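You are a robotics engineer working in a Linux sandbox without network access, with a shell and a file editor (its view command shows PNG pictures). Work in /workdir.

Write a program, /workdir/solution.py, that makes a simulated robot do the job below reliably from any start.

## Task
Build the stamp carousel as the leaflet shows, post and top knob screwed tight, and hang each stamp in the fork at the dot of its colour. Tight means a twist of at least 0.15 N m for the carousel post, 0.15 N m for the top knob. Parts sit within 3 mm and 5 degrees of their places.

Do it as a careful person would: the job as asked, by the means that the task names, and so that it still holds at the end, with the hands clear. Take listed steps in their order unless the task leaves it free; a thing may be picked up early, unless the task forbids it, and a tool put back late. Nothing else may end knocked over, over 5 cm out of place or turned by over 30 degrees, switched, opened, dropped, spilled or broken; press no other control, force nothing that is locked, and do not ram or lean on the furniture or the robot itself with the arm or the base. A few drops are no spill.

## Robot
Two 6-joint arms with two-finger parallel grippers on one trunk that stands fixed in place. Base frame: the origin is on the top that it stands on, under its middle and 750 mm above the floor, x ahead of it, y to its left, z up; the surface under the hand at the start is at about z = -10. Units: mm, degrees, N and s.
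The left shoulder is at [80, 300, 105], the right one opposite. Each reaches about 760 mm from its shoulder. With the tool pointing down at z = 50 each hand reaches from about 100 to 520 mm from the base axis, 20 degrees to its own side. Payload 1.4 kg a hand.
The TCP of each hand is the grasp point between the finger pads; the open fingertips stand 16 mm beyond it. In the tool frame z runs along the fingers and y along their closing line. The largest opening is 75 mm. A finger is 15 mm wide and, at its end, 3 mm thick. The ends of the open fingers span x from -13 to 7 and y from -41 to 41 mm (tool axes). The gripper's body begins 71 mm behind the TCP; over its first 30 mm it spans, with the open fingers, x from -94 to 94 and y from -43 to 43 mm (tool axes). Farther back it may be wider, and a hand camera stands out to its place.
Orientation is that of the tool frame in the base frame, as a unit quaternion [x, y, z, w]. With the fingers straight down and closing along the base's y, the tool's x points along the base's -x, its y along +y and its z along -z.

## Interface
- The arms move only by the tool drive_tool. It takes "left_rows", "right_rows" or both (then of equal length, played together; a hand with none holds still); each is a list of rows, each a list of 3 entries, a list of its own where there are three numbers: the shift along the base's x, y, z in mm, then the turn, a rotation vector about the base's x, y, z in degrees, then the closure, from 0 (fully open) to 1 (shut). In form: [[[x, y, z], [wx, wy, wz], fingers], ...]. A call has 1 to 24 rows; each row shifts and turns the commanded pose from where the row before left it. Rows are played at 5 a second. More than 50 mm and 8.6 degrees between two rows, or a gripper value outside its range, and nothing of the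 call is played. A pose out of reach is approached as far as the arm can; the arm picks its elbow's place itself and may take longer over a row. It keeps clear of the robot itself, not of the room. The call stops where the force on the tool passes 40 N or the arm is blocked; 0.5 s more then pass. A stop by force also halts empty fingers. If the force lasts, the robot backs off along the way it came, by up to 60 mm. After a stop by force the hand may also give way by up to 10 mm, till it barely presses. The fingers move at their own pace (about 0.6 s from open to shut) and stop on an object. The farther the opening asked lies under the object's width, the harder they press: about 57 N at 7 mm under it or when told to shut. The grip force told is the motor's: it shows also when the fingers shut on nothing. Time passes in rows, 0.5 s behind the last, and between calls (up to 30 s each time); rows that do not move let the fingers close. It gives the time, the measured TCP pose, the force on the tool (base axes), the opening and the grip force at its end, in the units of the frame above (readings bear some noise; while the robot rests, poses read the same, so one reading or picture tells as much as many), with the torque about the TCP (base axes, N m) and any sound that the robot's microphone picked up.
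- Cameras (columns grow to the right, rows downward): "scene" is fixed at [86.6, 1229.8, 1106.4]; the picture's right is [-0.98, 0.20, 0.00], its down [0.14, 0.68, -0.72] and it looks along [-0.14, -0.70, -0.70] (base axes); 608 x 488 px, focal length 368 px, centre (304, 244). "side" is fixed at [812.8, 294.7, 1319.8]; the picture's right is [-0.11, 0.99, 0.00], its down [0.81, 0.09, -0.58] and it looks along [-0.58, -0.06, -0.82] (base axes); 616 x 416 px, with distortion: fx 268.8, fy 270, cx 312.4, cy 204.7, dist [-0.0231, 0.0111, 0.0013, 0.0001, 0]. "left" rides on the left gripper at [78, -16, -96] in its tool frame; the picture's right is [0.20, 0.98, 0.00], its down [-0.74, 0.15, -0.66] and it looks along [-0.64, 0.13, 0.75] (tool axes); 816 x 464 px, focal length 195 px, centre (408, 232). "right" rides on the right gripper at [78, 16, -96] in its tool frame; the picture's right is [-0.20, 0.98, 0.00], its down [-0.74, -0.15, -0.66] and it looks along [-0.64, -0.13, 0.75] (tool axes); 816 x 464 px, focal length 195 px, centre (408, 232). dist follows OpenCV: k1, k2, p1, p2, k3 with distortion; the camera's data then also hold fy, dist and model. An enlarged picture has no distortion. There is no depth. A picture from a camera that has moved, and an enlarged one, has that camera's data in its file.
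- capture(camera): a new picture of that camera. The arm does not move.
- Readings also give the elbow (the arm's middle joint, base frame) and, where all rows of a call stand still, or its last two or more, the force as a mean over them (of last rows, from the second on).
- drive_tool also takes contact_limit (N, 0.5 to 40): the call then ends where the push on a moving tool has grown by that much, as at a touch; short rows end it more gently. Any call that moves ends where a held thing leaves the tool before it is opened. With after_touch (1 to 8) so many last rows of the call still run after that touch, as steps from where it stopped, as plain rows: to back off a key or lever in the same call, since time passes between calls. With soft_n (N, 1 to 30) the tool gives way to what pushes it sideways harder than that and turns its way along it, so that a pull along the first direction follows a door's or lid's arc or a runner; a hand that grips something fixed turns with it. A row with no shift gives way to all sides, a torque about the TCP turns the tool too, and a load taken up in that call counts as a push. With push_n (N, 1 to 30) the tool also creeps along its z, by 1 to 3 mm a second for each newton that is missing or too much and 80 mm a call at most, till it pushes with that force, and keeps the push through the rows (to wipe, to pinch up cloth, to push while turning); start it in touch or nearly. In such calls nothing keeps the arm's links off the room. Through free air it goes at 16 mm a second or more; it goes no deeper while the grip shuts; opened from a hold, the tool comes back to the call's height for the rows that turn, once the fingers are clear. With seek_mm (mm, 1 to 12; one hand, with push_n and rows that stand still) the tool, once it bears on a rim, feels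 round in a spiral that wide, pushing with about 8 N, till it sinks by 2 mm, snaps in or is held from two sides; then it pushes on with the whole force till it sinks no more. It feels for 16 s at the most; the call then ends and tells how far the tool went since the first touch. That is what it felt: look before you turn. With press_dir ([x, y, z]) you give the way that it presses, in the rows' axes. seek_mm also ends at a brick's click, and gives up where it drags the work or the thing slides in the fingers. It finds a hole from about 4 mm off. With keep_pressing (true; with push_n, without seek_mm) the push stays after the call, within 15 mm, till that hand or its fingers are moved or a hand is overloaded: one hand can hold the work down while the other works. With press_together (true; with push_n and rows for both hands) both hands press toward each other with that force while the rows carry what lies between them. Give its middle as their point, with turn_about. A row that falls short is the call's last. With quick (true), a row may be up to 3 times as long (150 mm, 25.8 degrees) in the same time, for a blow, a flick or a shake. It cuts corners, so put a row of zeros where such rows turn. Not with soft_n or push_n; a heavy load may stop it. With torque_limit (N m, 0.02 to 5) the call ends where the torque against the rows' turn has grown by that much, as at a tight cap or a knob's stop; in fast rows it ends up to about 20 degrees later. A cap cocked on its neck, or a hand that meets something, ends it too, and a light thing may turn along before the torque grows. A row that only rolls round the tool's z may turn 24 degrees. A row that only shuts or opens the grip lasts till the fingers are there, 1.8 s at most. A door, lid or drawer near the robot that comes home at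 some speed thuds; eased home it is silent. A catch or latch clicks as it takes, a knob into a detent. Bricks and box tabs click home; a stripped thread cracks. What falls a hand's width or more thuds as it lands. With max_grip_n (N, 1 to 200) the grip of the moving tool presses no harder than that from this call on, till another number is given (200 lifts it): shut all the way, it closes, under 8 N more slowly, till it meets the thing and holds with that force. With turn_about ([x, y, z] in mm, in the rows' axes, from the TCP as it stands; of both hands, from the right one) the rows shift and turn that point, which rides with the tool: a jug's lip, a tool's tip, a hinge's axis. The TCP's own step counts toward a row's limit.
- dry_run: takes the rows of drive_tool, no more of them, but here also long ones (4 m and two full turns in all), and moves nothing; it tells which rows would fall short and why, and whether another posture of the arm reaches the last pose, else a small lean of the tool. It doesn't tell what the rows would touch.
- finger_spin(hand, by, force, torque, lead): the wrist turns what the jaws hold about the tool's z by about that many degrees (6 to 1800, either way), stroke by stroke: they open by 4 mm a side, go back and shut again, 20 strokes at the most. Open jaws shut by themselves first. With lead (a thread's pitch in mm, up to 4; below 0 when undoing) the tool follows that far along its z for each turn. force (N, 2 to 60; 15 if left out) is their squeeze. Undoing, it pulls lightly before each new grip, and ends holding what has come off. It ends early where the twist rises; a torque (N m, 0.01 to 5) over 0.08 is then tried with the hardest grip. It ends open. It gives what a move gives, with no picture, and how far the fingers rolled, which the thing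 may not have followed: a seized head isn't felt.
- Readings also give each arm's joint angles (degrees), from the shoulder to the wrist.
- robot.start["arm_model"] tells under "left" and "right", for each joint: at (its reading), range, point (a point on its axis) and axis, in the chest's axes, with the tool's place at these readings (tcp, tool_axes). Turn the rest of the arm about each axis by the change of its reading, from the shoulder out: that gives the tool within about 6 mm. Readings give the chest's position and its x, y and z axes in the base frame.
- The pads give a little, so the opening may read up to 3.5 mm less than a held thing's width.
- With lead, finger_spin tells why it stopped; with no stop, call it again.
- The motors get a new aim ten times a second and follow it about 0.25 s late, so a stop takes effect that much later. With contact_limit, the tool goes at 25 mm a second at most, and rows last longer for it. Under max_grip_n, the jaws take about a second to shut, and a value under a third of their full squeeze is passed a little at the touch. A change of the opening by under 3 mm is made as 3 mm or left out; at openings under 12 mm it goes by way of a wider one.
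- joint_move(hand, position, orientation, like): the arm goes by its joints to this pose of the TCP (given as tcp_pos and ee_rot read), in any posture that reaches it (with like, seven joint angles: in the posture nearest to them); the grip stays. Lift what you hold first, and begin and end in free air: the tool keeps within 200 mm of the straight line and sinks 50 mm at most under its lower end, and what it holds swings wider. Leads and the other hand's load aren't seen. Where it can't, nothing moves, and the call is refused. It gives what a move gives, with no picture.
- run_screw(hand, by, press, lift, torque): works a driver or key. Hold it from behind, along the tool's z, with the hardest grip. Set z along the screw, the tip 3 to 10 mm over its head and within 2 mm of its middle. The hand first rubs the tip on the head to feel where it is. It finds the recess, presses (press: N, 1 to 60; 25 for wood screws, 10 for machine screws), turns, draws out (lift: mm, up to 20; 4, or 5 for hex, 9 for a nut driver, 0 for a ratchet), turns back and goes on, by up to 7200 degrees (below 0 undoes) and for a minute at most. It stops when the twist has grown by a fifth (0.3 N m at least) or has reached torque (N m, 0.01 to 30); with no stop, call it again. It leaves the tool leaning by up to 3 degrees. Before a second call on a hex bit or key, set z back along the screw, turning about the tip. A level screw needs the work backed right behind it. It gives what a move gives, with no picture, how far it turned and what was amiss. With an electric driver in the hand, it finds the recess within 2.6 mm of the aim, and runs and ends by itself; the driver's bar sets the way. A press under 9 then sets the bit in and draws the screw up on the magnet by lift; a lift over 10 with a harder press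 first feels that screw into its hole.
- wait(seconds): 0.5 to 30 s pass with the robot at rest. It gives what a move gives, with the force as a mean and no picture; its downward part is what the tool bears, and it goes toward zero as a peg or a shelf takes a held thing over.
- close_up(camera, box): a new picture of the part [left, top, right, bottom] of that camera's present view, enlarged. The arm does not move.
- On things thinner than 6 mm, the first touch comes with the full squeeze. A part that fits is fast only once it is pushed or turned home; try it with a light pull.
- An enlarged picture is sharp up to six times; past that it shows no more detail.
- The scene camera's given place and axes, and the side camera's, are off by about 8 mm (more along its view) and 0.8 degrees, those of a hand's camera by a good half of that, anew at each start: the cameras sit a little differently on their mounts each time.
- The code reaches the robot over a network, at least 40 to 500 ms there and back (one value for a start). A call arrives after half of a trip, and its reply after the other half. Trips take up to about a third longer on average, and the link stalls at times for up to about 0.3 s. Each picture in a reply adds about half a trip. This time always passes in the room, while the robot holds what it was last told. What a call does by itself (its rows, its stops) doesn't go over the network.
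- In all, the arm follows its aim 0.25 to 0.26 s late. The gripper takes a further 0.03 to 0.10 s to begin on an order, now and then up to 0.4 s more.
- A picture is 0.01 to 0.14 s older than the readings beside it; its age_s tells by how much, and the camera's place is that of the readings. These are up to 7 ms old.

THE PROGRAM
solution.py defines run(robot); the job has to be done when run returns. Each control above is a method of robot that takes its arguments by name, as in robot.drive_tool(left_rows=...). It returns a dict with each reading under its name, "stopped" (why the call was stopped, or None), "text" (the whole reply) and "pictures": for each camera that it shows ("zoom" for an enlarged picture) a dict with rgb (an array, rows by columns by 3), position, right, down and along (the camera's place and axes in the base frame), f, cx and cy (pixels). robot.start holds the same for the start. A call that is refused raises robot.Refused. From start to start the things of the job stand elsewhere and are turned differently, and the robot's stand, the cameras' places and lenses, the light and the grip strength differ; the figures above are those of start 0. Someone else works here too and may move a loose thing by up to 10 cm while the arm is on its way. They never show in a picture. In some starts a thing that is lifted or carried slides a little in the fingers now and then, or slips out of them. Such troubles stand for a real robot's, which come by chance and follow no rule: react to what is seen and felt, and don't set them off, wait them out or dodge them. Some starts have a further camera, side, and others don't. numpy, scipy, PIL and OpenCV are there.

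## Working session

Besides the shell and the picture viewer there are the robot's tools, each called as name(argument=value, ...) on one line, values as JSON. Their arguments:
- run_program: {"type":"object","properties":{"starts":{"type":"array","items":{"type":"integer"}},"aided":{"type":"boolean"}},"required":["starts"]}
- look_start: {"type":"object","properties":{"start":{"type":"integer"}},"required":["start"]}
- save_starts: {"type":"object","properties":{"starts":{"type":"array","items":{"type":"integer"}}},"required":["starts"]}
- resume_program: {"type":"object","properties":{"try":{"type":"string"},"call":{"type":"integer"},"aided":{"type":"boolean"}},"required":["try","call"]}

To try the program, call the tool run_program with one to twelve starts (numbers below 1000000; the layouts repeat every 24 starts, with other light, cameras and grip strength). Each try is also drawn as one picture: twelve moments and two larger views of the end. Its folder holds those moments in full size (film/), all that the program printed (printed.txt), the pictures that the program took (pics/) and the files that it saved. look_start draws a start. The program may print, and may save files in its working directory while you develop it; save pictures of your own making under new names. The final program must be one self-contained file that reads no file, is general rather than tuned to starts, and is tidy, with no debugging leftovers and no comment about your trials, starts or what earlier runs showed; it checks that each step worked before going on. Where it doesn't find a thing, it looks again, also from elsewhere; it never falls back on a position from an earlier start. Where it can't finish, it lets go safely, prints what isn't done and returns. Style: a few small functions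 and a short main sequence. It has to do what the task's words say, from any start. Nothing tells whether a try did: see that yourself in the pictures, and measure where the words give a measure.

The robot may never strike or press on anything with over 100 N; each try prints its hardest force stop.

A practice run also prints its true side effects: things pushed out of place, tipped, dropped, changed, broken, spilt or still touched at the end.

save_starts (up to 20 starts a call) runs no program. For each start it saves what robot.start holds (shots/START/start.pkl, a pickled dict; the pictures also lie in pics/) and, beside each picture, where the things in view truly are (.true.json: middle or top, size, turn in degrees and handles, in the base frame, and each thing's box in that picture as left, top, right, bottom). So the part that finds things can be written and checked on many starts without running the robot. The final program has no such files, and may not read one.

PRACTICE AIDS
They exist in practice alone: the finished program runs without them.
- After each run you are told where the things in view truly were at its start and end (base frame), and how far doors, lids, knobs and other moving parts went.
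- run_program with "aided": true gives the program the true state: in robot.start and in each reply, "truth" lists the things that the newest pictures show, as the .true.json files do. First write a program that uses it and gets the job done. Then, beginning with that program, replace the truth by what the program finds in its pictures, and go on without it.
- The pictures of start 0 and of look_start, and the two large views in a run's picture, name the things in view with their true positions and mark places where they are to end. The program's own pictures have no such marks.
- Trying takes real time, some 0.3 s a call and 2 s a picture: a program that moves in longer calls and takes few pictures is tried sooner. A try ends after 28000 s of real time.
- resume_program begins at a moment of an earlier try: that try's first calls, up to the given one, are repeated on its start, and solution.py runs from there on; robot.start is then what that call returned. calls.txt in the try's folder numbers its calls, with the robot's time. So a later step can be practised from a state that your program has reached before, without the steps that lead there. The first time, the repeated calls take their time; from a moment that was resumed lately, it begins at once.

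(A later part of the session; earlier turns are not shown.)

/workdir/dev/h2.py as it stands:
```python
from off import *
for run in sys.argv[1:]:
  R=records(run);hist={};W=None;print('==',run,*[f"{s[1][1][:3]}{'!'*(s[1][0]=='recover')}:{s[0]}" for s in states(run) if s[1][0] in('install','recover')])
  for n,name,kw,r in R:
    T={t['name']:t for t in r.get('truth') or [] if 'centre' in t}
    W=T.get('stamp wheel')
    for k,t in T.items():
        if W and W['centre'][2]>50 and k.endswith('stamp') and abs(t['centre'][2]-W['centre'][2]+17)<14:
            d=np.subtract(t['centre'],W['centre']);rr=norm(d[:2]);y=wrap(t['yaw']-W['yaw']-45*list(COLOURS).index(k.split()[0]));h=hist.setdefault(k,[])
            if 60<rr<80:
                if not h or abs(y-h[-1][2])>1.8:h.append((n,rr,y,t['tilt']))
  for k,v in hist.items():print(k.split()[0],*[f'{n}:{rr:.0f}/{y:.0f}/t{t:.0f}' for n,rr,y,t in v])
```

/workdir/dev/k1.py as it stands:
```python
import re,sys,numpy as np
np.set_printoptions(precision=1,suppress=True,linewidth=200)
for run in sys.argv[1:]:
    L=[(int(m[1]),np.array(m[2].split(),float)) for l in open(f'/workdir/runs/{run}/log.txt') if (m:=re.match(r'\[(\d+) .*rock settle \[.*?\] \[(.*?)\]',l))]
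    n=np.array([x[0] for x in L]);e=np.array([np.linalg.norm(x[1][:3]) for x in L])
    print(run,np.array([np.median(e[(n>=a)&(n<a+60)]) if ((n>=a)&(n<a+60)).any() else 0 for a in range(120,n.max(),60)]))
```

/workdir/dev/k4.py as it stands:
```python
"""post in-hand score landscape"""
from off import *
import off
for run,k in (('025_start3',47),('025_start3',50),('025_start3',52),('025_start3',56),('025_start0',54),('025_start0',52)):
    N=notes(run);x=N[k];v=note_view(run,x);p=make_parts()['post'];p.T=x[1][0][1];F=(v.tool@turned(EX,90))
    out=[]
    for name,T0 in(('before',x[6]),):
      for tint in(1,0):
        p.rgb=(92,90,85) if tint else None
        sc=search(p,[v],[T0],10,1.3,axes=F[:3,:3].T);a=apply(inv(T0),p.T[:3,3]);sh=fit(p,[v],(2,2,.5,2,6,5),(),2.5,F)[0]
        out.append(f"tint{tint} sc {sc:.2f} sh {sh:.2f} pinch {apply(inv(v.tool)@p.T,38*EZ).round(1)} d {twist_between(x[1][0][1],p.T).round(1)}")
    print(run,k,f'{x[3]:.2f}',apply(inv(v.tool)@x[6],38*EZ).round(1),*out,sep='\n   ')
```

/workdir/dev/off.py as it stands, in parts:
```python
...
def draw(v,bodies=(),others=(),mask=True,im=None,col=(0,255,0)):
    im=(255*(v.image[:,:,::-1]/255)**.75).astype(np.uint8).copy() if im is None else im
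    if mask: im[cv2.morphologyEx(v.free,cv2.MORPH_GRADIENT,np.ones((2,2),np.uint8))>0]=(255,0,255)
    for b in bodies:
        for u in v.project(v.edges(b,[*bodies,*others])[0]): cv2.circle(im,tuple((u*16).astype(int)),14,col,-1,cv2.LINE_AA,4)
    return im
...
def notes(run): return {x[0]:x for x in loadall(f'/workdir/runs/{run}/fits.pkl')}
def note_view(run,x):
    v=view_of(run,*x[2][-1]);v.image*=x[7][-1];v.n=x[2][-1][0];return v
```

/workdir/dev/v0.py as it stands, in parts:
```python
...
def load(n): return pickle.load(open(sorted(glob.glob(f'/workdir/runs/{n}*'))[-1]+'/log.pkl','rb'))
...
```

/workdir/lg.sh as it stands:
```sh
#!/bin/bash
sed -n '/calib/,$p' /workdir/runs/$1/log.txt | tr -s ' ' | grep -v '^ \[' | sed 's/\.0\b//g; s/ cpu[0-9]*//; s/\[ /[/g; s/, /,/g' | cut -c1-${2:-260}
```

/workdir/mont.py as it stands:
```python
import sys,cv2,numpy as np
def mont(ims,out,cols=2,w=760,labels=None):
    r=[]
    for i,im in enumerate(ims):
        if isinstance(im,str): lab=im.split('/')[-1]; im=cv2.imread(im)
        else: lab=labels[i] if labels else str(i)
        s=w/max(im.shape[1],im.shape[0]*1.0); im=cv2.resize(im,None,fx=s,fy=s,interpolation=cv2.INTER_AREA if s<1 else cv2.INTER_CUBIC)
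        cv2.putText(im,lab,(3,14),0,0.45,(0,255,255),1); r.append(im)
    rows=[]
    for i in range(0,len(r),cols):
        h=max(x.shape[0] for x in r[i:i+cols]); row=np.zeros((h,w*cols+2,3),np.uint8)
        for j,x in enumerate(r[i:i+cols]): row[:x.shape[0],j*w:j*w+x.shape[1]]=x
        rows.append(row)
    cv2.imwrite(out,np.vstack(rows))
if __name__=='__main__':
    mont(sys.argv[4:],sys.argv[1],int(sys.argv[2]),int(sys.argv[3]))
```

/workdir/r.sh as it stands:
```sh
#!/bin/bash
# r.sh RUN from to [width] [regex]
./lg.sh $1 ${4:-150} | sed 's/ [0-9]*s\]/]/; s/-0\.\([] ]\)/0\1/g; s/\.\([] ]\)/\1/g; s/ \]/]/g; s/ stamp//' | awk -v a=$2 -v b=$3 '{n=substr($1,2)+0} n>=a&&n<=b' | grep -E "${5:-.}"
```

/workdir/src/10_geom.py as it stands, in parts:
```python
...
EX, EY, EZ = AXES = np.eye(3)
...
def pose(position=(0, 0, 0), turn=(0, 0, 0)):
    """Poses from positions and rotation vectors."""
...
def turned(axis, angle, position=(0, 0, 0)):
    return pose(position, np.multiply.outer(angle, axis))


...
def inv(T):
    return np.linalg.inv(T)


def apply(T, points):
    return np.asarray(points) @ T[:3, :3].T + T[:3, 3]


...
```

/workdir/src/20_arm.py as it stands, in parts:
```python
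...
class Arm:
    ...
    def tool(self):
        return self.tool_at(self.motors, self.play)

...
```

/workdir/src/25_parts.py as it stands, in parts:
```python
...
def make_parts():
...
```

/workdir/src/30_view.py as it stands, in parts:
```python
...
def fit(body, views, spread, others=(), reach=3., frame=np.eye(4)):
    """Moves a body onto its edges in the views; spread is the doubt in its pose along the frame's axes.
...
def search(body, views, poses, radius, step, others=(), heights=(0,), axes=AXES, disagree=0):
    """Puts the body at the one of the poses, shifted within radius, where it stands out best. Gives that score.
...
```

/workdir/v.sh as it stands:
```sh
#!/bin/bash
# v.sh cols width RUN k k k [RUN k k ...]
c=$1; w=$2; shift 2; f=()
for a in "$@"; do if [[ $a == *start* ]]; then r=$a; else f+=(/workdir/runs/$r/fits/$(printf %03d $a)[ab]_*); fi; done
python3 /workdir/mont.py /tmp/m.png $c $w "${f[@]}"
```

```bash
cd /workdir && ./r.sh 025_start3 118 200 170 | head -90; cd dev && python3 k4.py
```

```text
[118] rock lower [407.8 154.7 79.7] [0.1 1.1 0.3 0 0.1 0.1] [-2 0 -3] 15.2
[119] rock lower [412.1 152.6 77.3] [4.3 -1 5.9 -0.4 -1.3 0.1] [-2 0 -2] 15.2
[120] rock lower [409.7 153.3 78.6] [0 0.8 -0.7 -0.1 -0.1 0.2] [-2 2 -3] 15.2
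[121] rock lower [413.8 151.5 76.8] [4.1 -0.9 5.5 -0.4 -1.2 0.1] [-4 2 -1] 15.2
[122] #52 measure_load post 0.49 at [414.4 150.6 21.9] lean 5.9 moved [-6 0.6 1.8 0.9 7.3 0.5] err [1 0 -8] y0 t7
[124] rock settle [407.3 152.6 86.7] [0 -0.1 1.3 -0.2 -0.2 -0.1] [-3 1 -3] 15.2
[125] #53 refit_stack foot 0.68 at [413 151.1 -3.2] lean 0.3 moved [-0.7 0.1 -0.4 0 0 0] err [-4 0 -3] y-0 t0
[126] rock lower [405.7 152.6 78.7] [-0.8 -0.2 -1 0 0 0] [2 -1 -2] 15.2
[127] rock lower [408.8 152 76.2] [2.2 -0.8 4.5 -0.4 -0.8 0] [0 0 -1] 15.2
[128] rock lower [405.5 151 78.1] [-0.5 -0.6 -0.1 -0.1 -0.1 -0.1] [0 0 -1] 15.2
[129] rock lower [409.3 149.9 75.9] [3.4 -1.7 5.7 -0.4 -1.1 0.1] [2 -1 1] 15.2
[130] rock lower [406.1 153.9 79.5] [0.2 0 1.5 -0.2 -0.2 0.1] [0 0 -2] 15.2
[131] rock lower [408.8 153 75.7] [2.8 -0.9 5.7 -0.3 -1.2 0.2] [0 0 1] 15.2
[132] rock lower [407.5 153.1 77.3] [-0.4 0.4 -0.4 -0.1 0.1 0.1] [1 0 -2] 15.2
[133] rock lower [411.2 151.4 75.7] [3.3 -1.3 6 -0.4 -1.2 -0.1] [0 1 1] 15.2
[134] #54 measure_load post 0.36 at [421.2 148.8 21.1] lean 4.3 moved [2.7 -0.3 -0.3 -0.5 -2.8 -0.2] err [2 0 -7] y0 t1
[136] rock settle [405 154.1 85] [-1.6 1.1 -0.8 0.1 0.2 0.1] [-1 0 -1] 15.2
[137] rock settle [406.9 152.8 85.2] [0.3 -0.1 -0.5 0.2 0 0] [2 0 0] 15.2
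[138] #55 refit_stack foot 0.66 at [413.1 150.6 -3.3] lean 0.4 moved [0.2 -0.5 -0.1 0 0 0] err [-4 0 -3] y-0 t0
[139] rock lower [408.5 152.5 79.5] [1.8 0.1 1.3 -0.1 -0.1 0.1] [0 0 -2] 15.2
[140] rock lower [409.8 151.2 76.2] [3 -1.2 3.7 -0.4 -0.8 0.2] [2 -1 0] 15.4
[141] rock lower [410.3 150.6 75.9] [3.6 -1.8 6.7 -0.3 -1.2 -0.1] [2 0 2] 15.4
[142] rock lower [405 152 77.3] [-1.2 0.7 -0.6 0.1 0.2 -0.1] [0 0 -2] 15.4
[143] rock lower [410.8 149.1 75.8] [4.7 -2.2 5.9 -0.6 -1.5 0] [-2 0 -2] 15.4
[144] rock lower [407 154 77.9] [0.9 0.4 0.1 -0.1 -0.2 0] [-2 1 -3] 15.4
[145] rock lower [410.6 152 75.7] [4.4 -1.5 5.9 -0.4 -1.3 0.1] [0 -1 -1] 15.4
[146] rock lower [409.2 152.2 77] [1.1 -0.2 -0.7 -0.1 -0.1 -0.1] [2 0 -1] 15.4
[147] rock lower [412.7 151.3 75.4] [4.7 -1.1 5.7 -0.5 -1.4 0.2] [-1 0 -2] 15.4
[147] TROUBLE the post does not go down ['run','run','attempt','install','stack_on']
[147] BEGIN recover post
[154] #56 measure_load post 0.41 at [390.2 319.6 31.4] lean 1.6 moved [-1.6 -0.2 1.8 0.7 -0.6 -0.5] err [0 2 -6] y0 t4
[156] rock settle [387.2 320.5 61.3] [1.1 1.5 0.9 -0.2 -0.4 0.1] [1 0 -1] 15.4
[157] rock lower [386.7 318.8 55.4] [0.5 -0.2 1.1 0 -0.2 -0.1] [0 0 -1] 15.4
[158] rock lower [387 318.3 49.1] [0.8 -0.7 0.7 0 -0.2 0] [1 0 -1] 15.4
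[161] #57 refit post 0.79 at [382.8 314.8 -1] lean 0.5 moved [-7.2 -5.2 -1 -0.4 0.3 0] err [-4 -1 -1] y0 t0
[161] #58 refit post 0.79 at [382.8 314.8 -0.9] lean 0.3 moved [0 0 0.1 -0.3 0.1 0] err [-4 -1 -1] y0 t0
[165] #59 refit wheel 0.94 at [643.5 284.1 6.6] lean 0.4 moved [-3.6 -2.8 2.6 -0.3 0.2 0.9] err [-3 -3 -2] y0 t0
[165] #60 refit wheel 0.95 at [643.5 284.1 6.6] lean 0.3 moved [0 0 0 -0.2 0.2 0] err [-3 -3 -2] y0 t0
[169] #61 refit_stack foot 0.70 at [416.5 149.7 -2.4] lean 0.6 moved [-0.4 0.6 -2.4 -0.3 0.5 0] err [-1 -1 -2] y-0 t0
[197] find_parts 14 ['post']
025_start3
   47
   0.45
   [ 1.   0.  12.1]
   tint1 sc 0.52 sh 0.45 pinch [ 5.7  0.3 17. ] d [ 0.  0. -0.  0. -0. -0.]
   tint0 sc 0.44 sh 0.45 pinch [ 5.7  0.3 17. ] d [ 0.  0. -0.  0. -0. -0.]
025_start3
   50
   0.38
   [ 4.9  0.8 19.8]
   tint1 sc 0.42 sh 0.38 pinch [ 5.6  0.6 18.8] d [-0.  0.  0.  0.  0.  0.]
   tint0 sc 0.37 sh 0.38 pinch [ 5.6  0.6 18.8] d [-0.  0.  0.  0.  0.  0.]
025_start3
   52
   0.49
   [ 5.5  0.7 18.7]
   tint1 sc 0.43 sh 0.32 pinch [ 5.   0.9 21. ] d [ 8.5 -0.9 -3.5 -0.9 -8.6 -0.8]
   tint0 sc 0.39 sh 0.32 pinch [ 5.   0.9 21. ] d [ 8.5 -0.9 -3.5 -0.9 -8.6 -0.8]
025_start3
   56
   0.41
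   [ 5.2  0.3 17.6]
   tint1 sc 0.47 sh 0.42 pinch [ 5.8  0.2 14.8] d [ 0. -0. -0. -0. -0.  0.]
   tint0 sc 0.44 sh 0.42 pinch [ 5.8  0.2 14.8] d [ 0. -0. -0. -0. -0.  0.]
025_start0
   54
   0.65
   [-0.6  0.5 18.4]
   tint1 sc 0.68 sh 0.65 pinch [-1.8  0.5 21.4] d [-0. -0.  0.  0.  0. -0.]
   tint0 sc 0.50 sh 0.65 pinch [-1.8  0.5 21.4] d [-0. -0.  0.  0.  0. -0.]
025_start0
   52
   0.79
   [-0.7  0.1 18.2]
   tint1 sc 0.70 sh 0.79 pinch [-0.7  0.1 18.3] d [-0.  0.  0.  0.  0. -0.]
   tint0 sc 0.52 sh 0.79 pinch [-0.7  0.1 18.3] d [-0.  0.  0.  0.  0. -0.]
```

```bash
cd /workdir && ./v.sh 3 600 025_start3 46 47 50 51 52 53 && echo ok
```

```text
ok
```

View /tmp/m.png

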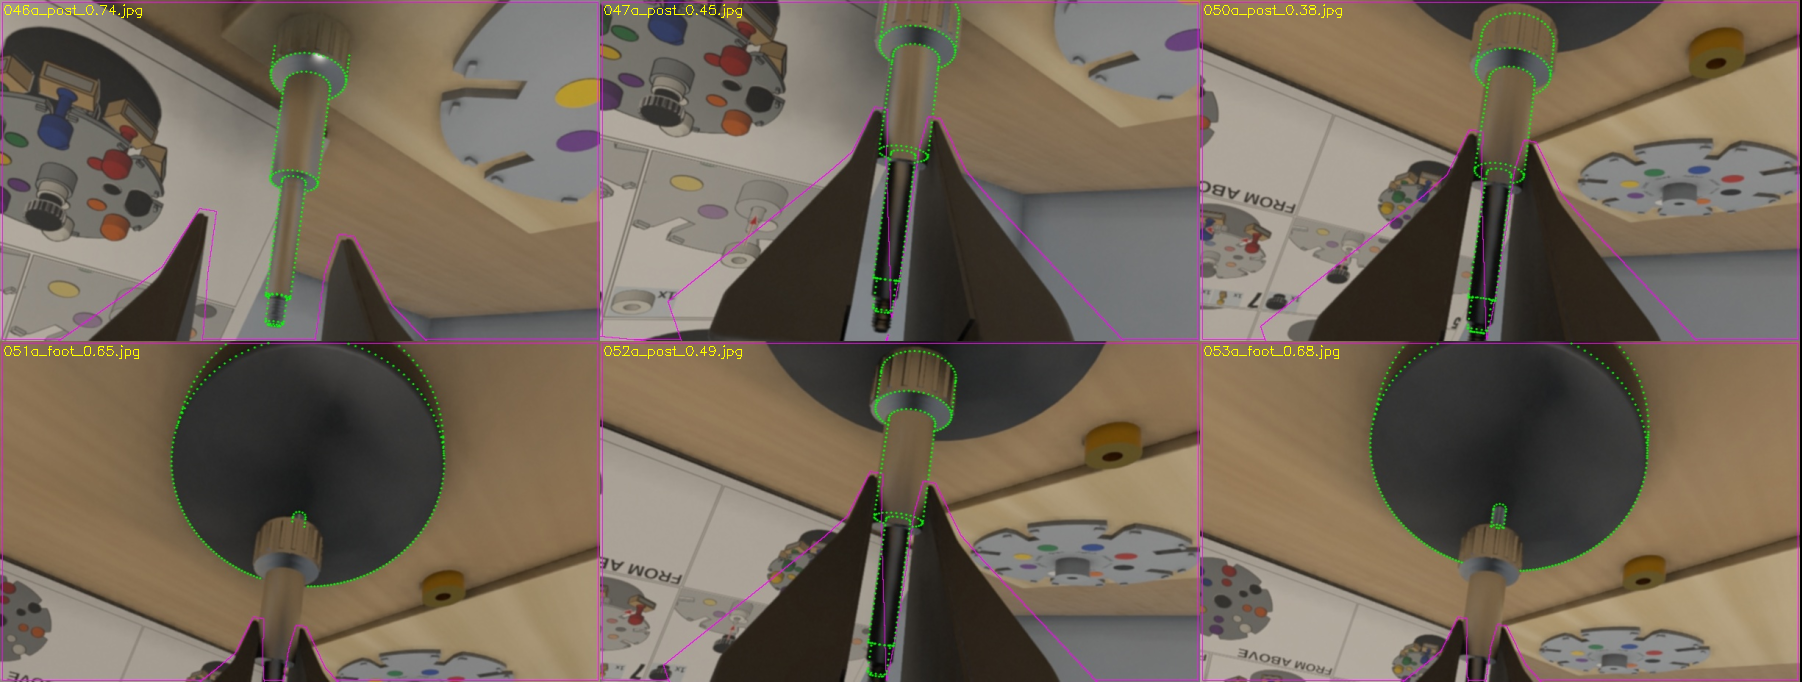

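```bash
cd /workdir/dev && cat > k5.py <<'E'
from off import *
ims=[]
for run,k in (('025_start3',47),('025_start3',50),('025_start3',52),('025_start3',56)):
    N=notes(run);x=N[k];v=note_view(run,x);p=make_parts()['post'];F=(v.tool@turned(EX,90));res=[]
    T0=x[6].copy();T0=v.tool@pose(np.array([1,0,12.])-apply(inv(v.tool)@T0,38*EZ))@inv(v.tool)@T0
    for sw in (-8,-4,0,4,8):
      for dx in(-4,0,4):
        for dz in(-3,0,3,6):
            p.T=v.tool@pose((dx,0,dz))@turned(EY,sw,10*EZ)@pose(-10*EZ)@inv(v.tool)@T0
            sh=fit(p,[v],(2,2,.5,2,6,5),(),2.5,F)[0];T=p.T;sc=search(p,[v],[T],0,1.3)
            res.append((sh,sc,T))
    res.sort(key=lambda r:-r[0])
    print(run,k,'tool z',v.tool[:3,2])
    for sh,sc,T in res[:3]+res[10:11]:print(f'   {sh:.2f} {sc:.2f}',apply(inv(v.tool)@T,38*EZ).round(1),(inv(v.tool)@T)[:3,2].round(3))
    p.T=res[0][2];f=f'/tmp/k{k}.png';cv2.imwrite(f,draw(v,[p]));ims.append(f)
os.system('python3 ../mont.py /tmp/m.png 2 816 '+' '.join(ims))
E
python3 k5.py; grep calib ../runs/025_start*/log.txt | cut -c1-330; ../r.sh 025_start3 85 118 170 2>/dev/null | head -5; cd ..; ./r.sh 025_start3 85 117 170
```

```text
025_start3 47 tool z [ 0.62 -0.17 -0.77]
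   0.81 0.62 [ 7.8 -0.9  9.2] [-0.66  0.01 -0.75]
   0.80 0.62 [ 7.8 -0.9  9.2] [-0.66  0.01 -0.75]
   0.80 0.62 [ 7.8 -0.9  9.2] [-0.66  0.01 -0.75]
   0.49 0.46 [ 5.8 -0.5 10.9] [-0.61  0.   -0.79]
025_start3 50 tool z [ 0.54 -0.15 -0.83]
   0.82 0.60 [ 7.8 -0.9  9.1] [-0.66  0.01 -0.75]
   0.82 0.60 [ 7.8 -0.9  9.2] [-0.66  0.01 -0.76]
   0.82 0.60 [ 7.8 -0.9  9.2] [-0.66  0.01 -0.76]
   0.42 0.39 [ 4.9 -0.2 11.3] [-0.56 -0.01 -0.83]
025_start3 52 tool z [ 0.53 -0.15 -0.83]
   0.83 0.58 [ 7.8 -0.9  9. ] [-0.66  0.01 -0.75]
   0.57 0.56 [ 6.5 -0.1 13.6] [-0.63 -0.   -0.78]
   0.49 0.51 [ 6.1  0.1 15. ] [-0.62 -0.01 -0.78]
   0.45 0.44 [ 6.   0.3 17. ] [-0.53 -0.02 -0.85]
025_start3 56 tool z [ 0.58  0.16 -0.8 ]
   0.80 0.58 [ 7.4 -0.9  8.5] [-0.66  0.01 -0.75]
   0.80 0.58 [ 7.4 -0.9  8.5] [-0.66  0.01 -0.75]
   0.80 0.58 [ 7.4 -0.9  8.5] [-0.66  0.01 -0.75]
   0.42 0.42 [ 5.1 -0.3 10.2] [-0.6  -0.01 -0.8 ]
../runs/025_start0/log.txt:[31 43s cpu5] calib left [[0.01, 0.62, -0.31, 2.59, -1.35, 1.31], [0.0, 0.03, 0.06, 0.52, 0.75, 0.0], [0.12, 0.0, 0.0, 0.03, 0.09, 0.25], [-0.0, 0.01, 9.42, 0.21, -1.14, 0.0], [-2.39, 1.96, -1.29, 0.11, 0.2, 0.51]]
../runs/025_start12/log.txt:[35 38s cpu6] calib left [[0.01, 0.84, -0.97, -0.24, -0.18, -0.21], [0.0, 0.04, 0.03, 0.61, 0.52, 0.0], [0.08, 0.01, -0.02, 0.05, 0.06, 0.18], [-0.0, 0.0, 3.36, -0.17, -1.08, 0.0], [-1.73, -1.73, 4.14, 0.17, -0.23, -0.01]]
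../runs/025_start13/log.txt:[32 50s cpu5] calib left [[0.01, 0.9, -0.47, 0.56, 0.16, -2.7], [0.0, 0.04, 0.06, 0.41, 0.48, 0.0], [0.11, 0.01, -0.01, 0.03, 0.01, 0.12], [-0.0, 0.0, -0.55, -0.27, -1.51, 0.0], [4.57, 0.59, -2.29, 0.39, 0.28, 0.06]]
../runs/025_start19/log.txt:[32 44s cpu5] calib left [[0.01, 0.23, -0.39, 1.71, 1.5, 1.2], [0.0, 0.04, 0.03, 0.35, 0.84, 0.0], [0.16, 0.01, -0.03, 0.07, 0.05, 0.07], [0.0, -0.0, 3.96, -0.19, -1.1, 0.0], [-3.08, 2.96, -0.17, 0.45, -0.33, 0.26]]
../runs/025_start19/log.txt:[66 94s cpu9] calib right [[0.74, 0.8, -0.44, -0.07, -0.22, 1.73], [0.0, 0.03, 0.04, 0.39, 0.7, 0.0], [0.13, 0.01, 0.0, 0.07, 0.07, 0.13], [-2.27, -1.52, 9.93, -0.11, -1.14, 0.02], [0.36, -0.55, 4.04, 0.36, -0.16, -0.04]]
../runs/025_start3/log.txt:[31 38s cpu5] calib left [[-0.0, 0.15, -0.62, -5.08, -1.83, 2.65], [0.0, 0.05, 0.05, 0.48, 0.34, 0.0], [0.07, 0.0, -0.01, 0.01, 0.03, -0.09], [0.0, 0.0, 4.76, 0.22, -0.41, -0.0], [-8.61, 0.4, 1.73, 0.27, -0.61, 0.13]]
../runs/025_start5/log.txt:[33 42s cpu5] calib left [[0.01, 0.17, -0.54, -0.08, 0.38, -0.91], [0.0, 0.03, 0.04, 0.4, 0.98, 0.0], [0.1, 0.0, -0.02, 0.05, 0.04, 0.1], [0.0, -0.0, 1.38, -0.27, -0.77, 0.0], [3.08, -1.08, -2.89, 0.22, 0.39, 0.04]]
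../runs/025_start5/log.txt:[66 88s cpu10] calib right [[-0.9, 1.16, -0.52, 1.53, 3.4, -0.38], [0.0, 0.01, 0.05, 0.66, 0.87, 0.0], [0.12, 0.01, -0.01, 0.01, 0.08, 0.19], [8.1, -5.98, 2.06, -0.11, -1.54, -0.02], [-1.53, 0.4, 4.17, -0.02, -0.15, -0.46]]
../runs/025_start6/log.txt:[33 43s cpu5] calib left [[0.02, 0.18, -0.52, 0.09, -0.34, 1.07], [0.0, 0.06, 0.02, 0.29, 1.05, 0.0], [0.07, 0.02, -0.01, 0.03, 0.04, 0.07], [0.0, -0.0, -2.19, -0.42, -1.02, 0.0], [-0.12, -1.74, 3.73, 0.28, 0.1, 0.34]]
../runs/025_start6/log.txt:[65 89s cpu9] calib right [[-0.26, 0.36, -0.18, 2.18, 0.79, 2.34], [0.0, 0.01, 0.06, 0.53, 0.98, 0.0], [0.14, 0.01, -0.01, 0.01, 0.19, 0.08], [8.19, -5.43, -0.39, 0.32, -0.92, -0.01], [-4.88, -0.43, 5.15, -0.11, -0.03, -0.31]]
../runs/025_start8/log.txt:[31 35s cpu4] calib left [[0.02, 0.36, -0.22, 0.98, 0.6, 0.29], [0.0, 0.03, 0.11, 0.49, 0.77, 0.0], [0.14, 0.01, 0.0, 0.08, 0.13, 0.42], [-0.0, 0.0, 8.64, -0.53, -1.01, 0.0], [-2.78, -0.6, -4.56, -0.25, 0.22, 0.09]]
[88] examine collar [472 240 12] off 6 FOUND err [1 -1 -4] y0 t0 lean 1 votes []
[88] tried 1.91/1 0.96/96 0.89/97 0.84/35 0.82/26 0.75/32 0.73/95
[88] #41 examine collar 1.91 at [476.3 243 0.5] lean 0.5 moved [0 0 0 0 0 0] err [-1 1 0] y0 t0
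[88] #42 examine collar 1.91 at [475.8 240.3 -1] lean 0.4 moved [0 0 0 0 0 0] err [-2 -2 -1] y0 t0
[92] examine spacer [465 491 12] off 7 FOUND err [0 1 -3] y0 t0 lean 0 votes []
[92] tried 1.92/0 0.95/95 0.75/89 0.74/88
[92] #43 examine spacer 1.92 at [471 493.1 -0.3] lean 0.1 moved [0 0 0 0 0 0] err [0 -1 -1] y0 t0
[92] #44 examine spacer 1.92 at [469 494.5 -0.4] lean 0.5 moved [0 0 0 0 0 0] err [-2 0 -1] y0 t0
[92] BEGIN install post
[92] grasp fetch left 40 345 cost 14
[94] #45 refit post 0.77 at [629.5 147 4.2] lean 0.8 moved [-1.7 -0.9 3.3 0.2 0.2 0] err [-3 -2 -4] y0 t0
[94] #46 refit post 0.74 at [629.4 147 4.4] lean 0.4 moved [-0.1 0 0.2 -0.3 0.3 0] err [-4 -2 -4] y0 t0
[96] rock settle [583.5 160.2 100.8] [0.7 0.1 -1.4 0 -0.3 0] [9 -2 3] 32.6
[98] rock settle [623.9 147.2 51.8] [1 -1.9 -0.6 -0.1 -0.1 -0.1] [9 -3 2] 32.6
[99] rock settle [622 149 54.7] [-0.9 -0.1 2.4 0 0 0] [0 0 0] 32.6
[100] rock settle [625.5 148.5 55.7] [2.6 -0.5 3.3 0 -0.4 0.2] [-3 1 0] 32.6
[103] #47 measure_load post 0.45 at [633 146 30.6] lean 3.4 moved [2 0 -6.7 -0.6 -3.5 -0.3] err [-4 -3 -6] y0 t1
[105] #48 measure_load post 0.34 at [423.4 150 47.2] lean 3.2 moved [3.9 -0.6 -1.9 -0.4 -2.5 -0.2] err [2 0 -9] y0 t3
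[106] rock settle [409.6 153.4 101.1] [-1 1.2 -2 -0.1 0.2 0] [2 -1 -1] 15.2
[107] rock settle [411.9 151.5 102.9] [1.3 -0.6 -0.2 -0.1 -0.2 -0.1] [-1 0 -3] 15.2
[108] #49 refit_stack foot 0.77 at [412.8 151 -2.9] lean 0.4 moved [-4.6 0.3 -2.9 -0.1 -0.3 0] err [-5 0 -3] y-0 t0
[109] #50 measure_load post 0.38 at [419.3 150.4 46.3] lean 2.4 moved [0.3 0.2 0.6 0.1 -2.1 -0.7] err [1 1 -8] y0 t6
[111] rock settle [407.9 150.6 88.2] [0.8 -1.8 0.5 -0.1 0 -0.1] [0 1 -2] 15.2
[112] #51 refit_stack foot 0.65 at [413.7 151 -2.8] lean 0.3 moved [1 0 0.1 -0.1 0.2 0] err [-4 0 -3] y-0 t0
[113] rock lower [408.9 151.2 83.9] [0.4 -1.3 2.6 -0.2 -0.2 0.1] [1 0 -1] 15.2
[114] rock lower [408.6 152.5 77.9] [0.2 0 1 -0.3 -0.6 0] [1 1 -2] 15.2
[115] rock lower [412.4 151.6 77.3] [4 -0.8 6.3 -0.4 -1.5 0.2] [-2 1 -1] 15.2
[116] rock lower [405.6 152.1 77.7] [-2.2 0.8 -1.5 0 0.2 0] [0 -1 -2] 15.2
[117] rock lower [405.6 151.9 77.4] [-2.2 0.6 6.1 -0.4 -0.1 0] [1 -1 2] 15.2
```

View /tmp/m.png

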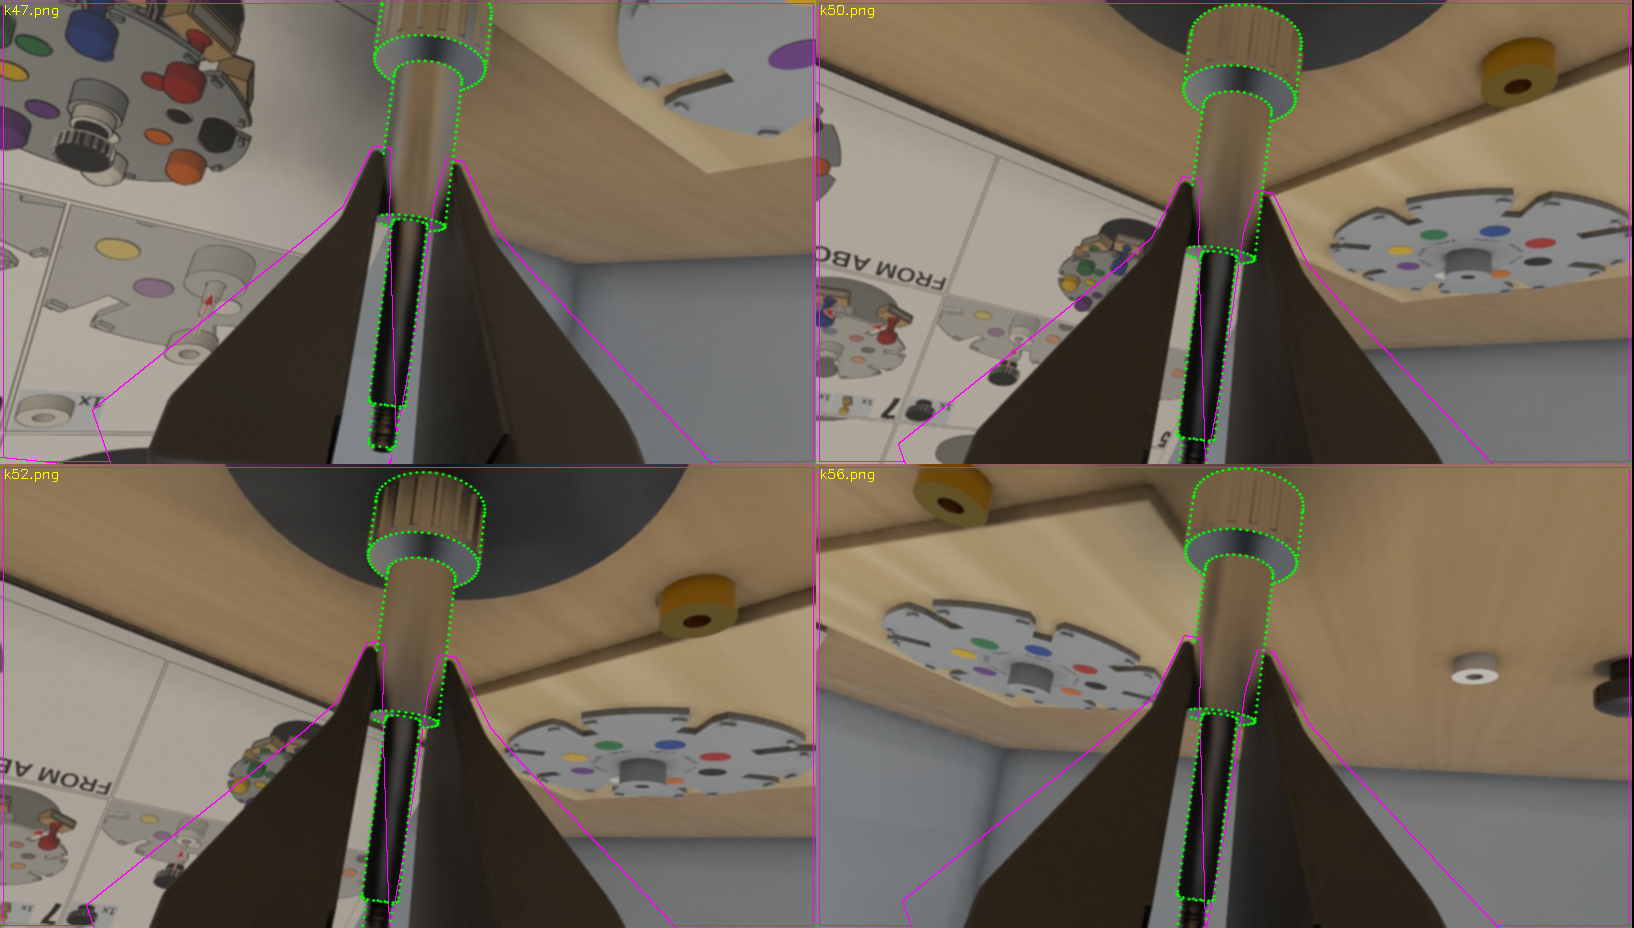

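```bash
cd /workdir && python3 dev/k1.py 025_start{0,3,5,6,8,12,13,19}; cd dev; python3 h2.py 025_start{5,13,19,8,12} | cut -c1-220
```

```text
025_start0 [3.2 0.8 1.  0.9 0.6 0.  0.7 0.7 6.  0.  0.  0.9 0.7 0.  0.  0.  0.  0.  0.7 0.6]
025_start3 [1.7 1. ]
025_start5 [1.2 1.3 1.  0.9 1.4 1.9 1.3 1.2 1.3 1.3 1.2]
025_start6 [1.6 0.  3.5 1.5 1.2 0.  0.7 0.9 1.4 1.7 3.3 2.7 1.4 2.5 2.8]
025_start8 [1.  0.9 2.3 1.4 0.  1.2 1.  1.1 1.5 1.3 0.7]
025_start12 [0.6 0.8 0.9 0.7 0.  0.9 0.7 0.8 0.8 0.7]
025_start13 [1.3 1.  0.7 1.2 0.  0.8 1.  0.7 1.  0.9 2.4 0.8]
025_start19 [0.9 0.  0.7 2.1 1.1 1.2 1.3 0.9 0.8 0.8 0.6]
== 025_start5 pos:125 col:210 whe:247 spa:318 kno:357 yel:476 gre:521 blu:571 red:597 bla:626 ora:652 whi:683 pur:711
white 700:69/1/t2 704:68/-1/t1
yellow 507:71/0/t1
blue 585:71/0/t4
green 553:70/1/t1 557:67/-1/t1 561:67/6/t1 562:67/8/t1 565:66/6/t3
red 612:73/0/t3 620:69/-2/t3
black 641:71/1/t4 645:67/-1/t4
orange 668:72/1/t3 677:68/-1/t2
purple 726:69/-1/t1
== 025_start13 pos:84 col:201 whe:231 spa:281 kno:310 yel:436 gre:483 blu:517 red:547 bla:573 ora:604 whi:631 whi!:701 whi:741 pur:790
black 587:71/-1/t3
yellow 469:71/2/t1
green 500:73/0/t1 508:69/-3/t2 534:68/-1/t1
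blue 534:69/1/t1
red 562:72/-2/t4 566:70/0/t4
orange 620:70/-1/t3 624:68/1/t3 625:68/-1/t3
white 779:68/0/t1 807:67/2/t0
purple 806:71/2/t1 810:69/-1/t1
== 025_start19 pos:134 col:218 col!:220 col:277 whe:310 spa:358 kno:397 yel:509 gre:541 blu:566 red:594 bla:621 ora:649 whi:693 whi!:721 whi:731 pur:755
yellow 524:72/1/t1
green 555:71/0/t1
blue 580:71/0/t1 591:69/-2/t3
red 610:70/1/t3 614:67/-1/t3
black 638:69/0/t3 687:68/2/t3
orange 682:70/0/t4
white 707:68/-1/t2 749:68/1/t2
purple 769:72/0/t1 773:71/2/t1
== 025_start8 pos:84 pos!:93 pos:141 col:230 whe:259 spa:293 kno:320 yel:427 gre:472 blu:502 red:527 bla:558 ora:592 ora!:598 ora:640 whi:674 pur:705
blue 516:69/-1/t1 520:69/-3/t2
yellow 461:70/0/t1 465:70/3/t2 469:69/5/t0
green 491:71/0/t1
red 543:66/1/t2 551:67/-11/t3
black 572:70/0/t4 576:69/5/t4 580:67/19/t4 586:67/22/t4
orange 655:68/-4/t1 663:68/-17/t1 667:68/-24/t1
white 688:70/-1/t2 693:68/1/t1 696:68/-2/t2 699:69/2/t1
purple 719:72/-1/t1 723:68/-6/t1 724:68/-4/t1 730:70/1/t1
== 025_start12 pos:87 col:182 whe:211 spa:270 kno:296 yel:421 gre:452 blu:497 red:526 bla:551 ora:586 whi:616 pur:647
yellow 435:69/-1/t1 446:71/1/t2 449:68/-5/t0 450:68/-7/t0
blue 512:71/0/t3 517:69/3/t3 520:69/-2/t3
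green 483:69/1/t1 488:69/3/t2 491:69/0/t2
red 540:72/-1/t3
black 567:68/0/t2 571:68/-6/t4 575:69/-15/t4 579:69/-24/t6 580:70/-22/t6
orange 605:70/0/t3 609:69/-2/t2
white 633:70/1/t1
purple 662:70/0/t1
```

```bash
cd /workdir && cat dev/k2.py; ./r.sh 025_start6 715 800 150 'rock|BEGIN|grasp|TROU' | head -50; cd dev; python3 k2.py 025_start6 725 760
```

```text
from off import *
run=sys.argv[1];a,b=map(int,sys.argv[2:4])
for d in loadall(f'/workdir/runs/{run}/drives.pkl'):
    if a<=d['n']<=b:print(d['n'],d['arm'][0],d['by'][-1][:6],d['k'],(d['load'] or '-')[:3],d['m'].round().astype(int),'aim-m',(d['a']-d['m']).round(2))
[715] rock settle [423.6 26.2 135.5] [0.5 0.9 2.1 0.2 -0.3 -0.2] [2 2 1] 39.2
[717] rock settle [432.1 31 107.4] [-0.4 -1.7 0.3 -0.1 0 0] [0 0 0] 39.2
[720] rock settle [433.2 33.5 111.8] [-0.4 -0.1 -3.2 -0.3 0.4 0.2] [5 4 2] 21.1
[721] rock settle [431.8 33.9 116.4] [-1.8 0.2 1.4 0.1 -0.3 -0.1] [-4 -6 -3] 21.1
[722] rock settle [435.9 33.9 115.7] [2.3 0.3 0.7 0.4 -0.3 -0.2] [-6 -5 -3] 21.1
[726] rock settle [433.7 35.3 107.9] [0.9 1 3 0.2 -0.3 0.1] [-1 -1 -1] 21.1
[727] rock settle [432.5 33.7 107.9] [-0.3 -0.6 3 0.2 -0.3 0.1] [6 7 3] 21.1
[728] rock settle [432.8 36.7 104.8] [0 2.4 -0.2 -0.1 0 -0.1] [8 6 4] 21.1
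[732] rock settle [425.7 27.9 104.1] [2.4 1.6 3.3 0.6 -0.9 0] [1 -1 0] 21.1
[733] rock settle [425.1 27.4 103.6] [1.8 1.1 2.8 0.7 -0.8 0] [0 0 1] 21.1
[734] rock settle [425 27 103.8] [1.8 0.7 3 0.2 -0.5 -0.1] [-3 -2 -1] 21.1
[738] rock settle [420.1 28.6 101.7] [3.3 3.9 9.4 1.5 -1.8 -0.1] [-2 -2 0] 21.1
[739] rock settle [421.3 28.9 101.5] [4.4 4.2 9.1 1.3 -1 -0.1] [1 1 2] 21.1
[740] rock settle [421.8 29.7 100.7] [5 5.1 8.4 1.8 -1.7 0.2] [-1 0 1] 21.1
[746] TROUBLE the orange does not sit right ['run','run','attempt','install']
[746] BEGIN recover orange
[756] BEGIN install orange
[756] grasp hang right 24 270 cost 9
[760] rock settle [420.8 28.9 130.1] [-0.9 -0.2 -3 -0.4 0.6 0.1] [0 0 -1] 39.1
[761] rock settle [418.9 26.3 129.1] [-2.8 -2.8 -4 -0.5 0.5 0] [-7 -6 -6] 39.1
[762] rock settle [420.8 27.8 128] [-0.9 -1.3 -5.2 -0.8 0.7 -0.2] [0 0 -1] 39.1
[764] rock settle [432 38.1 111.9] [1.3 1.3 5.1 0.5 -0.7 0.1] [0 0 1] 39.1
[765] rock settle [430.3 37.4 107.3] [-0.4 0.6 0.5 0.1 0 0] [1 1 0] 39.1
[768] rock settle [430.6 35.7 107.8] [-1.1 -2.1 -6.9 -0.7 0.8 -0.1] [0 0 -2] 21.1
[769] rock settle [431.9 37.6 116.6] [0.2 -0.3 1.8 0.1 -0.1 0.1] [-2 -1 -2] 21.1
[772] rock settle [428.5 36.8 118.3] [0.7 1.7 2.2 0.2 -0.3 0] [2 2 1] 21.1
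[773] rock settle [426 34.4 116.5] [-1.8 -0.7 0.5 -0.1 0 0.1] [-4 -5 -5] 21.1
[775] TROUBLE the orange has slipped ['run','run','attempt','install','hang','steer','measure_load']
[775] BEGIN recover orange
[784] rock settle [253.2 106.8 69.4] [-1 -1.3 -2.1 -0.4 0.1 0.1] [-2 -3 -2] 21.1
[785] rock lower [254.3 108.2 66.1] [0.1 0.1 3.7 0.3 -0.2 -0.1] [6 14 6] 21.1
[786] rock lower [255.5 110.1 69.6] [1.3 2 10.5 1.4 -0.8 -0.1] [-6 -14 -4] 21.1
[787] rock lower [252.7 104.5 70.7] [-0.8 -2.5 -0.9 -0.4 0.2 0] [3 6 1] 21.1
[788] rock lower [253.8 108.4 70] [0.2 1.4 6.4 0.9 -0.4 -0.1] [-1 -2 0] 21.1
[789] rock lower [252.5 107.7 66.3] [-1.1 -1.6 -5.7 -1 0.5 -0.2] [5 11 3] 21.1
[790] rock lower [254.9 110.8 65.8] [1.3 1.5 1.8 0.6 -0.1 -0.1] [2 9 3] 21.2
[791] rock lower [254.2 109.5 65.2] [0.6 0.2 6.5 0.5 -0.3 -0.2] [-4 -7 -3] 21.2
[792] TROUBLE out of reach ['leave_load','put_down','release','line','through','follow','aims']
[792] BEGIN recover orange
[792] TROUBLE out of reach ['attempt','recover','free_hand','line','through','follow','aims']
725 r follow 7 ora [ 44  43 -40  62  -4   2] aim-m [ 0.41  1.44 -1.13  1.24 -0.6   0.49]
726 r rock 24 ora [ 44  43 -40  62  -3   1] aim-m [ 0.07 -0.3   0.5  -0.11 -0.07  0.19]
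727 r rock 24 ora [ 44  43 -39  62  -3   1] aim-m [ 0.11  0.28 -0.21  0.18 -0.07  0.25]
728 r rock 24 ora [ 44  44 -41  62  -3   2] aim-m [-0.12 -0.69  1.11 -0.39  0.05 -0.07]
731 r follow 15 ora [ 42  25  -5  32   5 -12] aim-m [-0.28 -1.08  0.83 -0.14  0.82 -0.75]
732 r rock 24 ora [ 42  25  -6  32   5 -12] aim-m [-0.01  0.07  0.16  0.78  0.19  0.14]
733 r rock 24 ora [ 42  25  -6  32   5 -12] aim-m [ 0.03  0.32 -0.15  1.28  0.1   0.17]
734 r rock 24 ora [ 42  25  -6  33   5 -12] aim-m [0.04 0.14 0.49 0.75 0.25 0.15]
737 r follow 13 ora [45 16 12 12 -4  0] aim-m [ 0.46 -0.44  1.5   0.55 -0.33  0.56]
738 r rock 24 ora [45 16 12 11 -4 -1] aim-m [-0.14  0.9   0.11  2.36  0.49  0.08]
739 r rock 24 ora [45 17 11 12 -4 -1] aim-m [ 0.02  0.65  1.18  1.59  0.19 -0.09]
740 r rock 24 ora [45 17 12 11 -4 -1] aim-m [ 0.06  0.97  0.62  3.47 -0.04  0.09]
743 r grip 3 - [45 17 12 12 -4 -1] aim-m [ 0.11  0.93  0.69  2.35 -0.06  0.01]
744 r follow 8 - [45 12 15 18 -4 -1] aim-m [ 0.5  -1.22  0.92  1.03 -0.82  0.9 ]
747 r follow 8 - [45 12 11 26 -4 -1] aim-m [-0.11 -1.35 -1.38  0.97  0.26 -0.14]
748 r follow 15 - [ 43  39 -36  64  -3   2] aim-m [-0.37  1.51 -1.62  1.32  0.66  0.61]
751 r follow 11 - [ 53  12 -18  71 -10 -27] aim-m [ 0.51 -0.67  0.54 -0.71 -0.96 -0.83]
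753 r follow 5 - [ 52  14 -19  70 -10 -27] aim-m [-0.02  1.03 -1.53 -0.67 -0.87 -0.59]
757 r follow 9 - [ 44  40 -38  62  -2  -1] aim-m [-0.76 -0.    0.38 -1.3   1.08  0.38]
759 r follow 7 - [ 44  39 -38  64  -2  -2] aim-m [-0.61 -2.45  1.26  0.39  0.91 -0.74]
760 r rock 24 - [ 44  39 -38  63  -2  -2] aim-m [-0.02 -0.6   0.27 -0.27 -0.11  0.06]
```

```bash
cd /workdir && grep -n "robot's body\|meet the robot" runs/025_start*/log.txt | cut -c1-260 | head -20; ls runs/025_start0/film | head -20; python3 - <<'E'
import pickle
s=pickle.load(open('shots/0/start.pkl','rb'));print(s.keys());print(s['arm_model']['left'])
E
```

```text
runs/025_start0/log.txt:337:[627 1860s cpu151] TEXT drive_tool left hand out of reach, approached as far as the arm can: row 3 (row 3: the arm would meet the robot's body; short by 8.0 mm and 1.0 degrees)
runs/025_start8/log.txt:360:[598 1590s cpu84] TEXT drive_tool left hand out of reach, approached as far as the arm can: row 3 (row 3: the arm would meet the robot's body; short by 7.0 mm and 0.0 degrees)
00_0s.png
01_53s.png
02_190s.png
03_318s.png
04_499s.png
05_955s.png
06_1188s.png
07_1626s.png
08_2006s.png
09_2475s.png
10_3389s.png
11_3655s.png
dict_keys(['stopped', 'text', 'clock', 'left_tcp_pos', 'left_ee_rot', 'left_wrist_force', 'left_wrist_torque', 'left_finger_gap', 'left_finger_force', 'left_joint angles', 'left_elbow', 'right_tcp_pos', 'right_ee_rot', 'right_wrist_force', 'right_wrist_torque', 'right_finger_gap', 'right_finger_force', 'right_joint angles', 'right_elbow', 'chest position', 'chest axes', 'pictures', 'arm_model'])
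{'at': [0.61, 25.23, 0.0, 75.5, 79.96, 89.33, 1.08], 'range': [[-148.0, 173.0], [-88.0, 118.0], [0.0, 0.0], [2.0, 175.0], [-88.0, 88.0], [2.0, 178.0], [-118.0, 118.0]], 'point': [[60.0, 300.0, -40.9], [80.0, 299.8, 0.0], [80.0, 299.8, 0.0], [192.5, 298.6, 238.8], [444.4, 295.9, 252.1], [483.0, 295.5, 177.7], [443.1, 295.5, 142.9]], 'axis': [[0.0, 0.0, -1.0], [0.0107, 0.9999, 0.0], [0.0, 0.0, 0.0], [0.0107, 0.9999, 0.0], [0.0107, 0.9999, 0.0], [0.9999, -0.0107, -0.0122], [0.0123, 0.0116, 0.9999]], 'slides': [False, False, False, False, False, False, False], 'tcp': [397.5, 293.6, 12.4], 'tool_axes': [[-0.9999, -0.0082, 0.0124], [-0.0083, 0.9999, -0.0115], [-0.0123, -0.0116, -0.9999]]}
```

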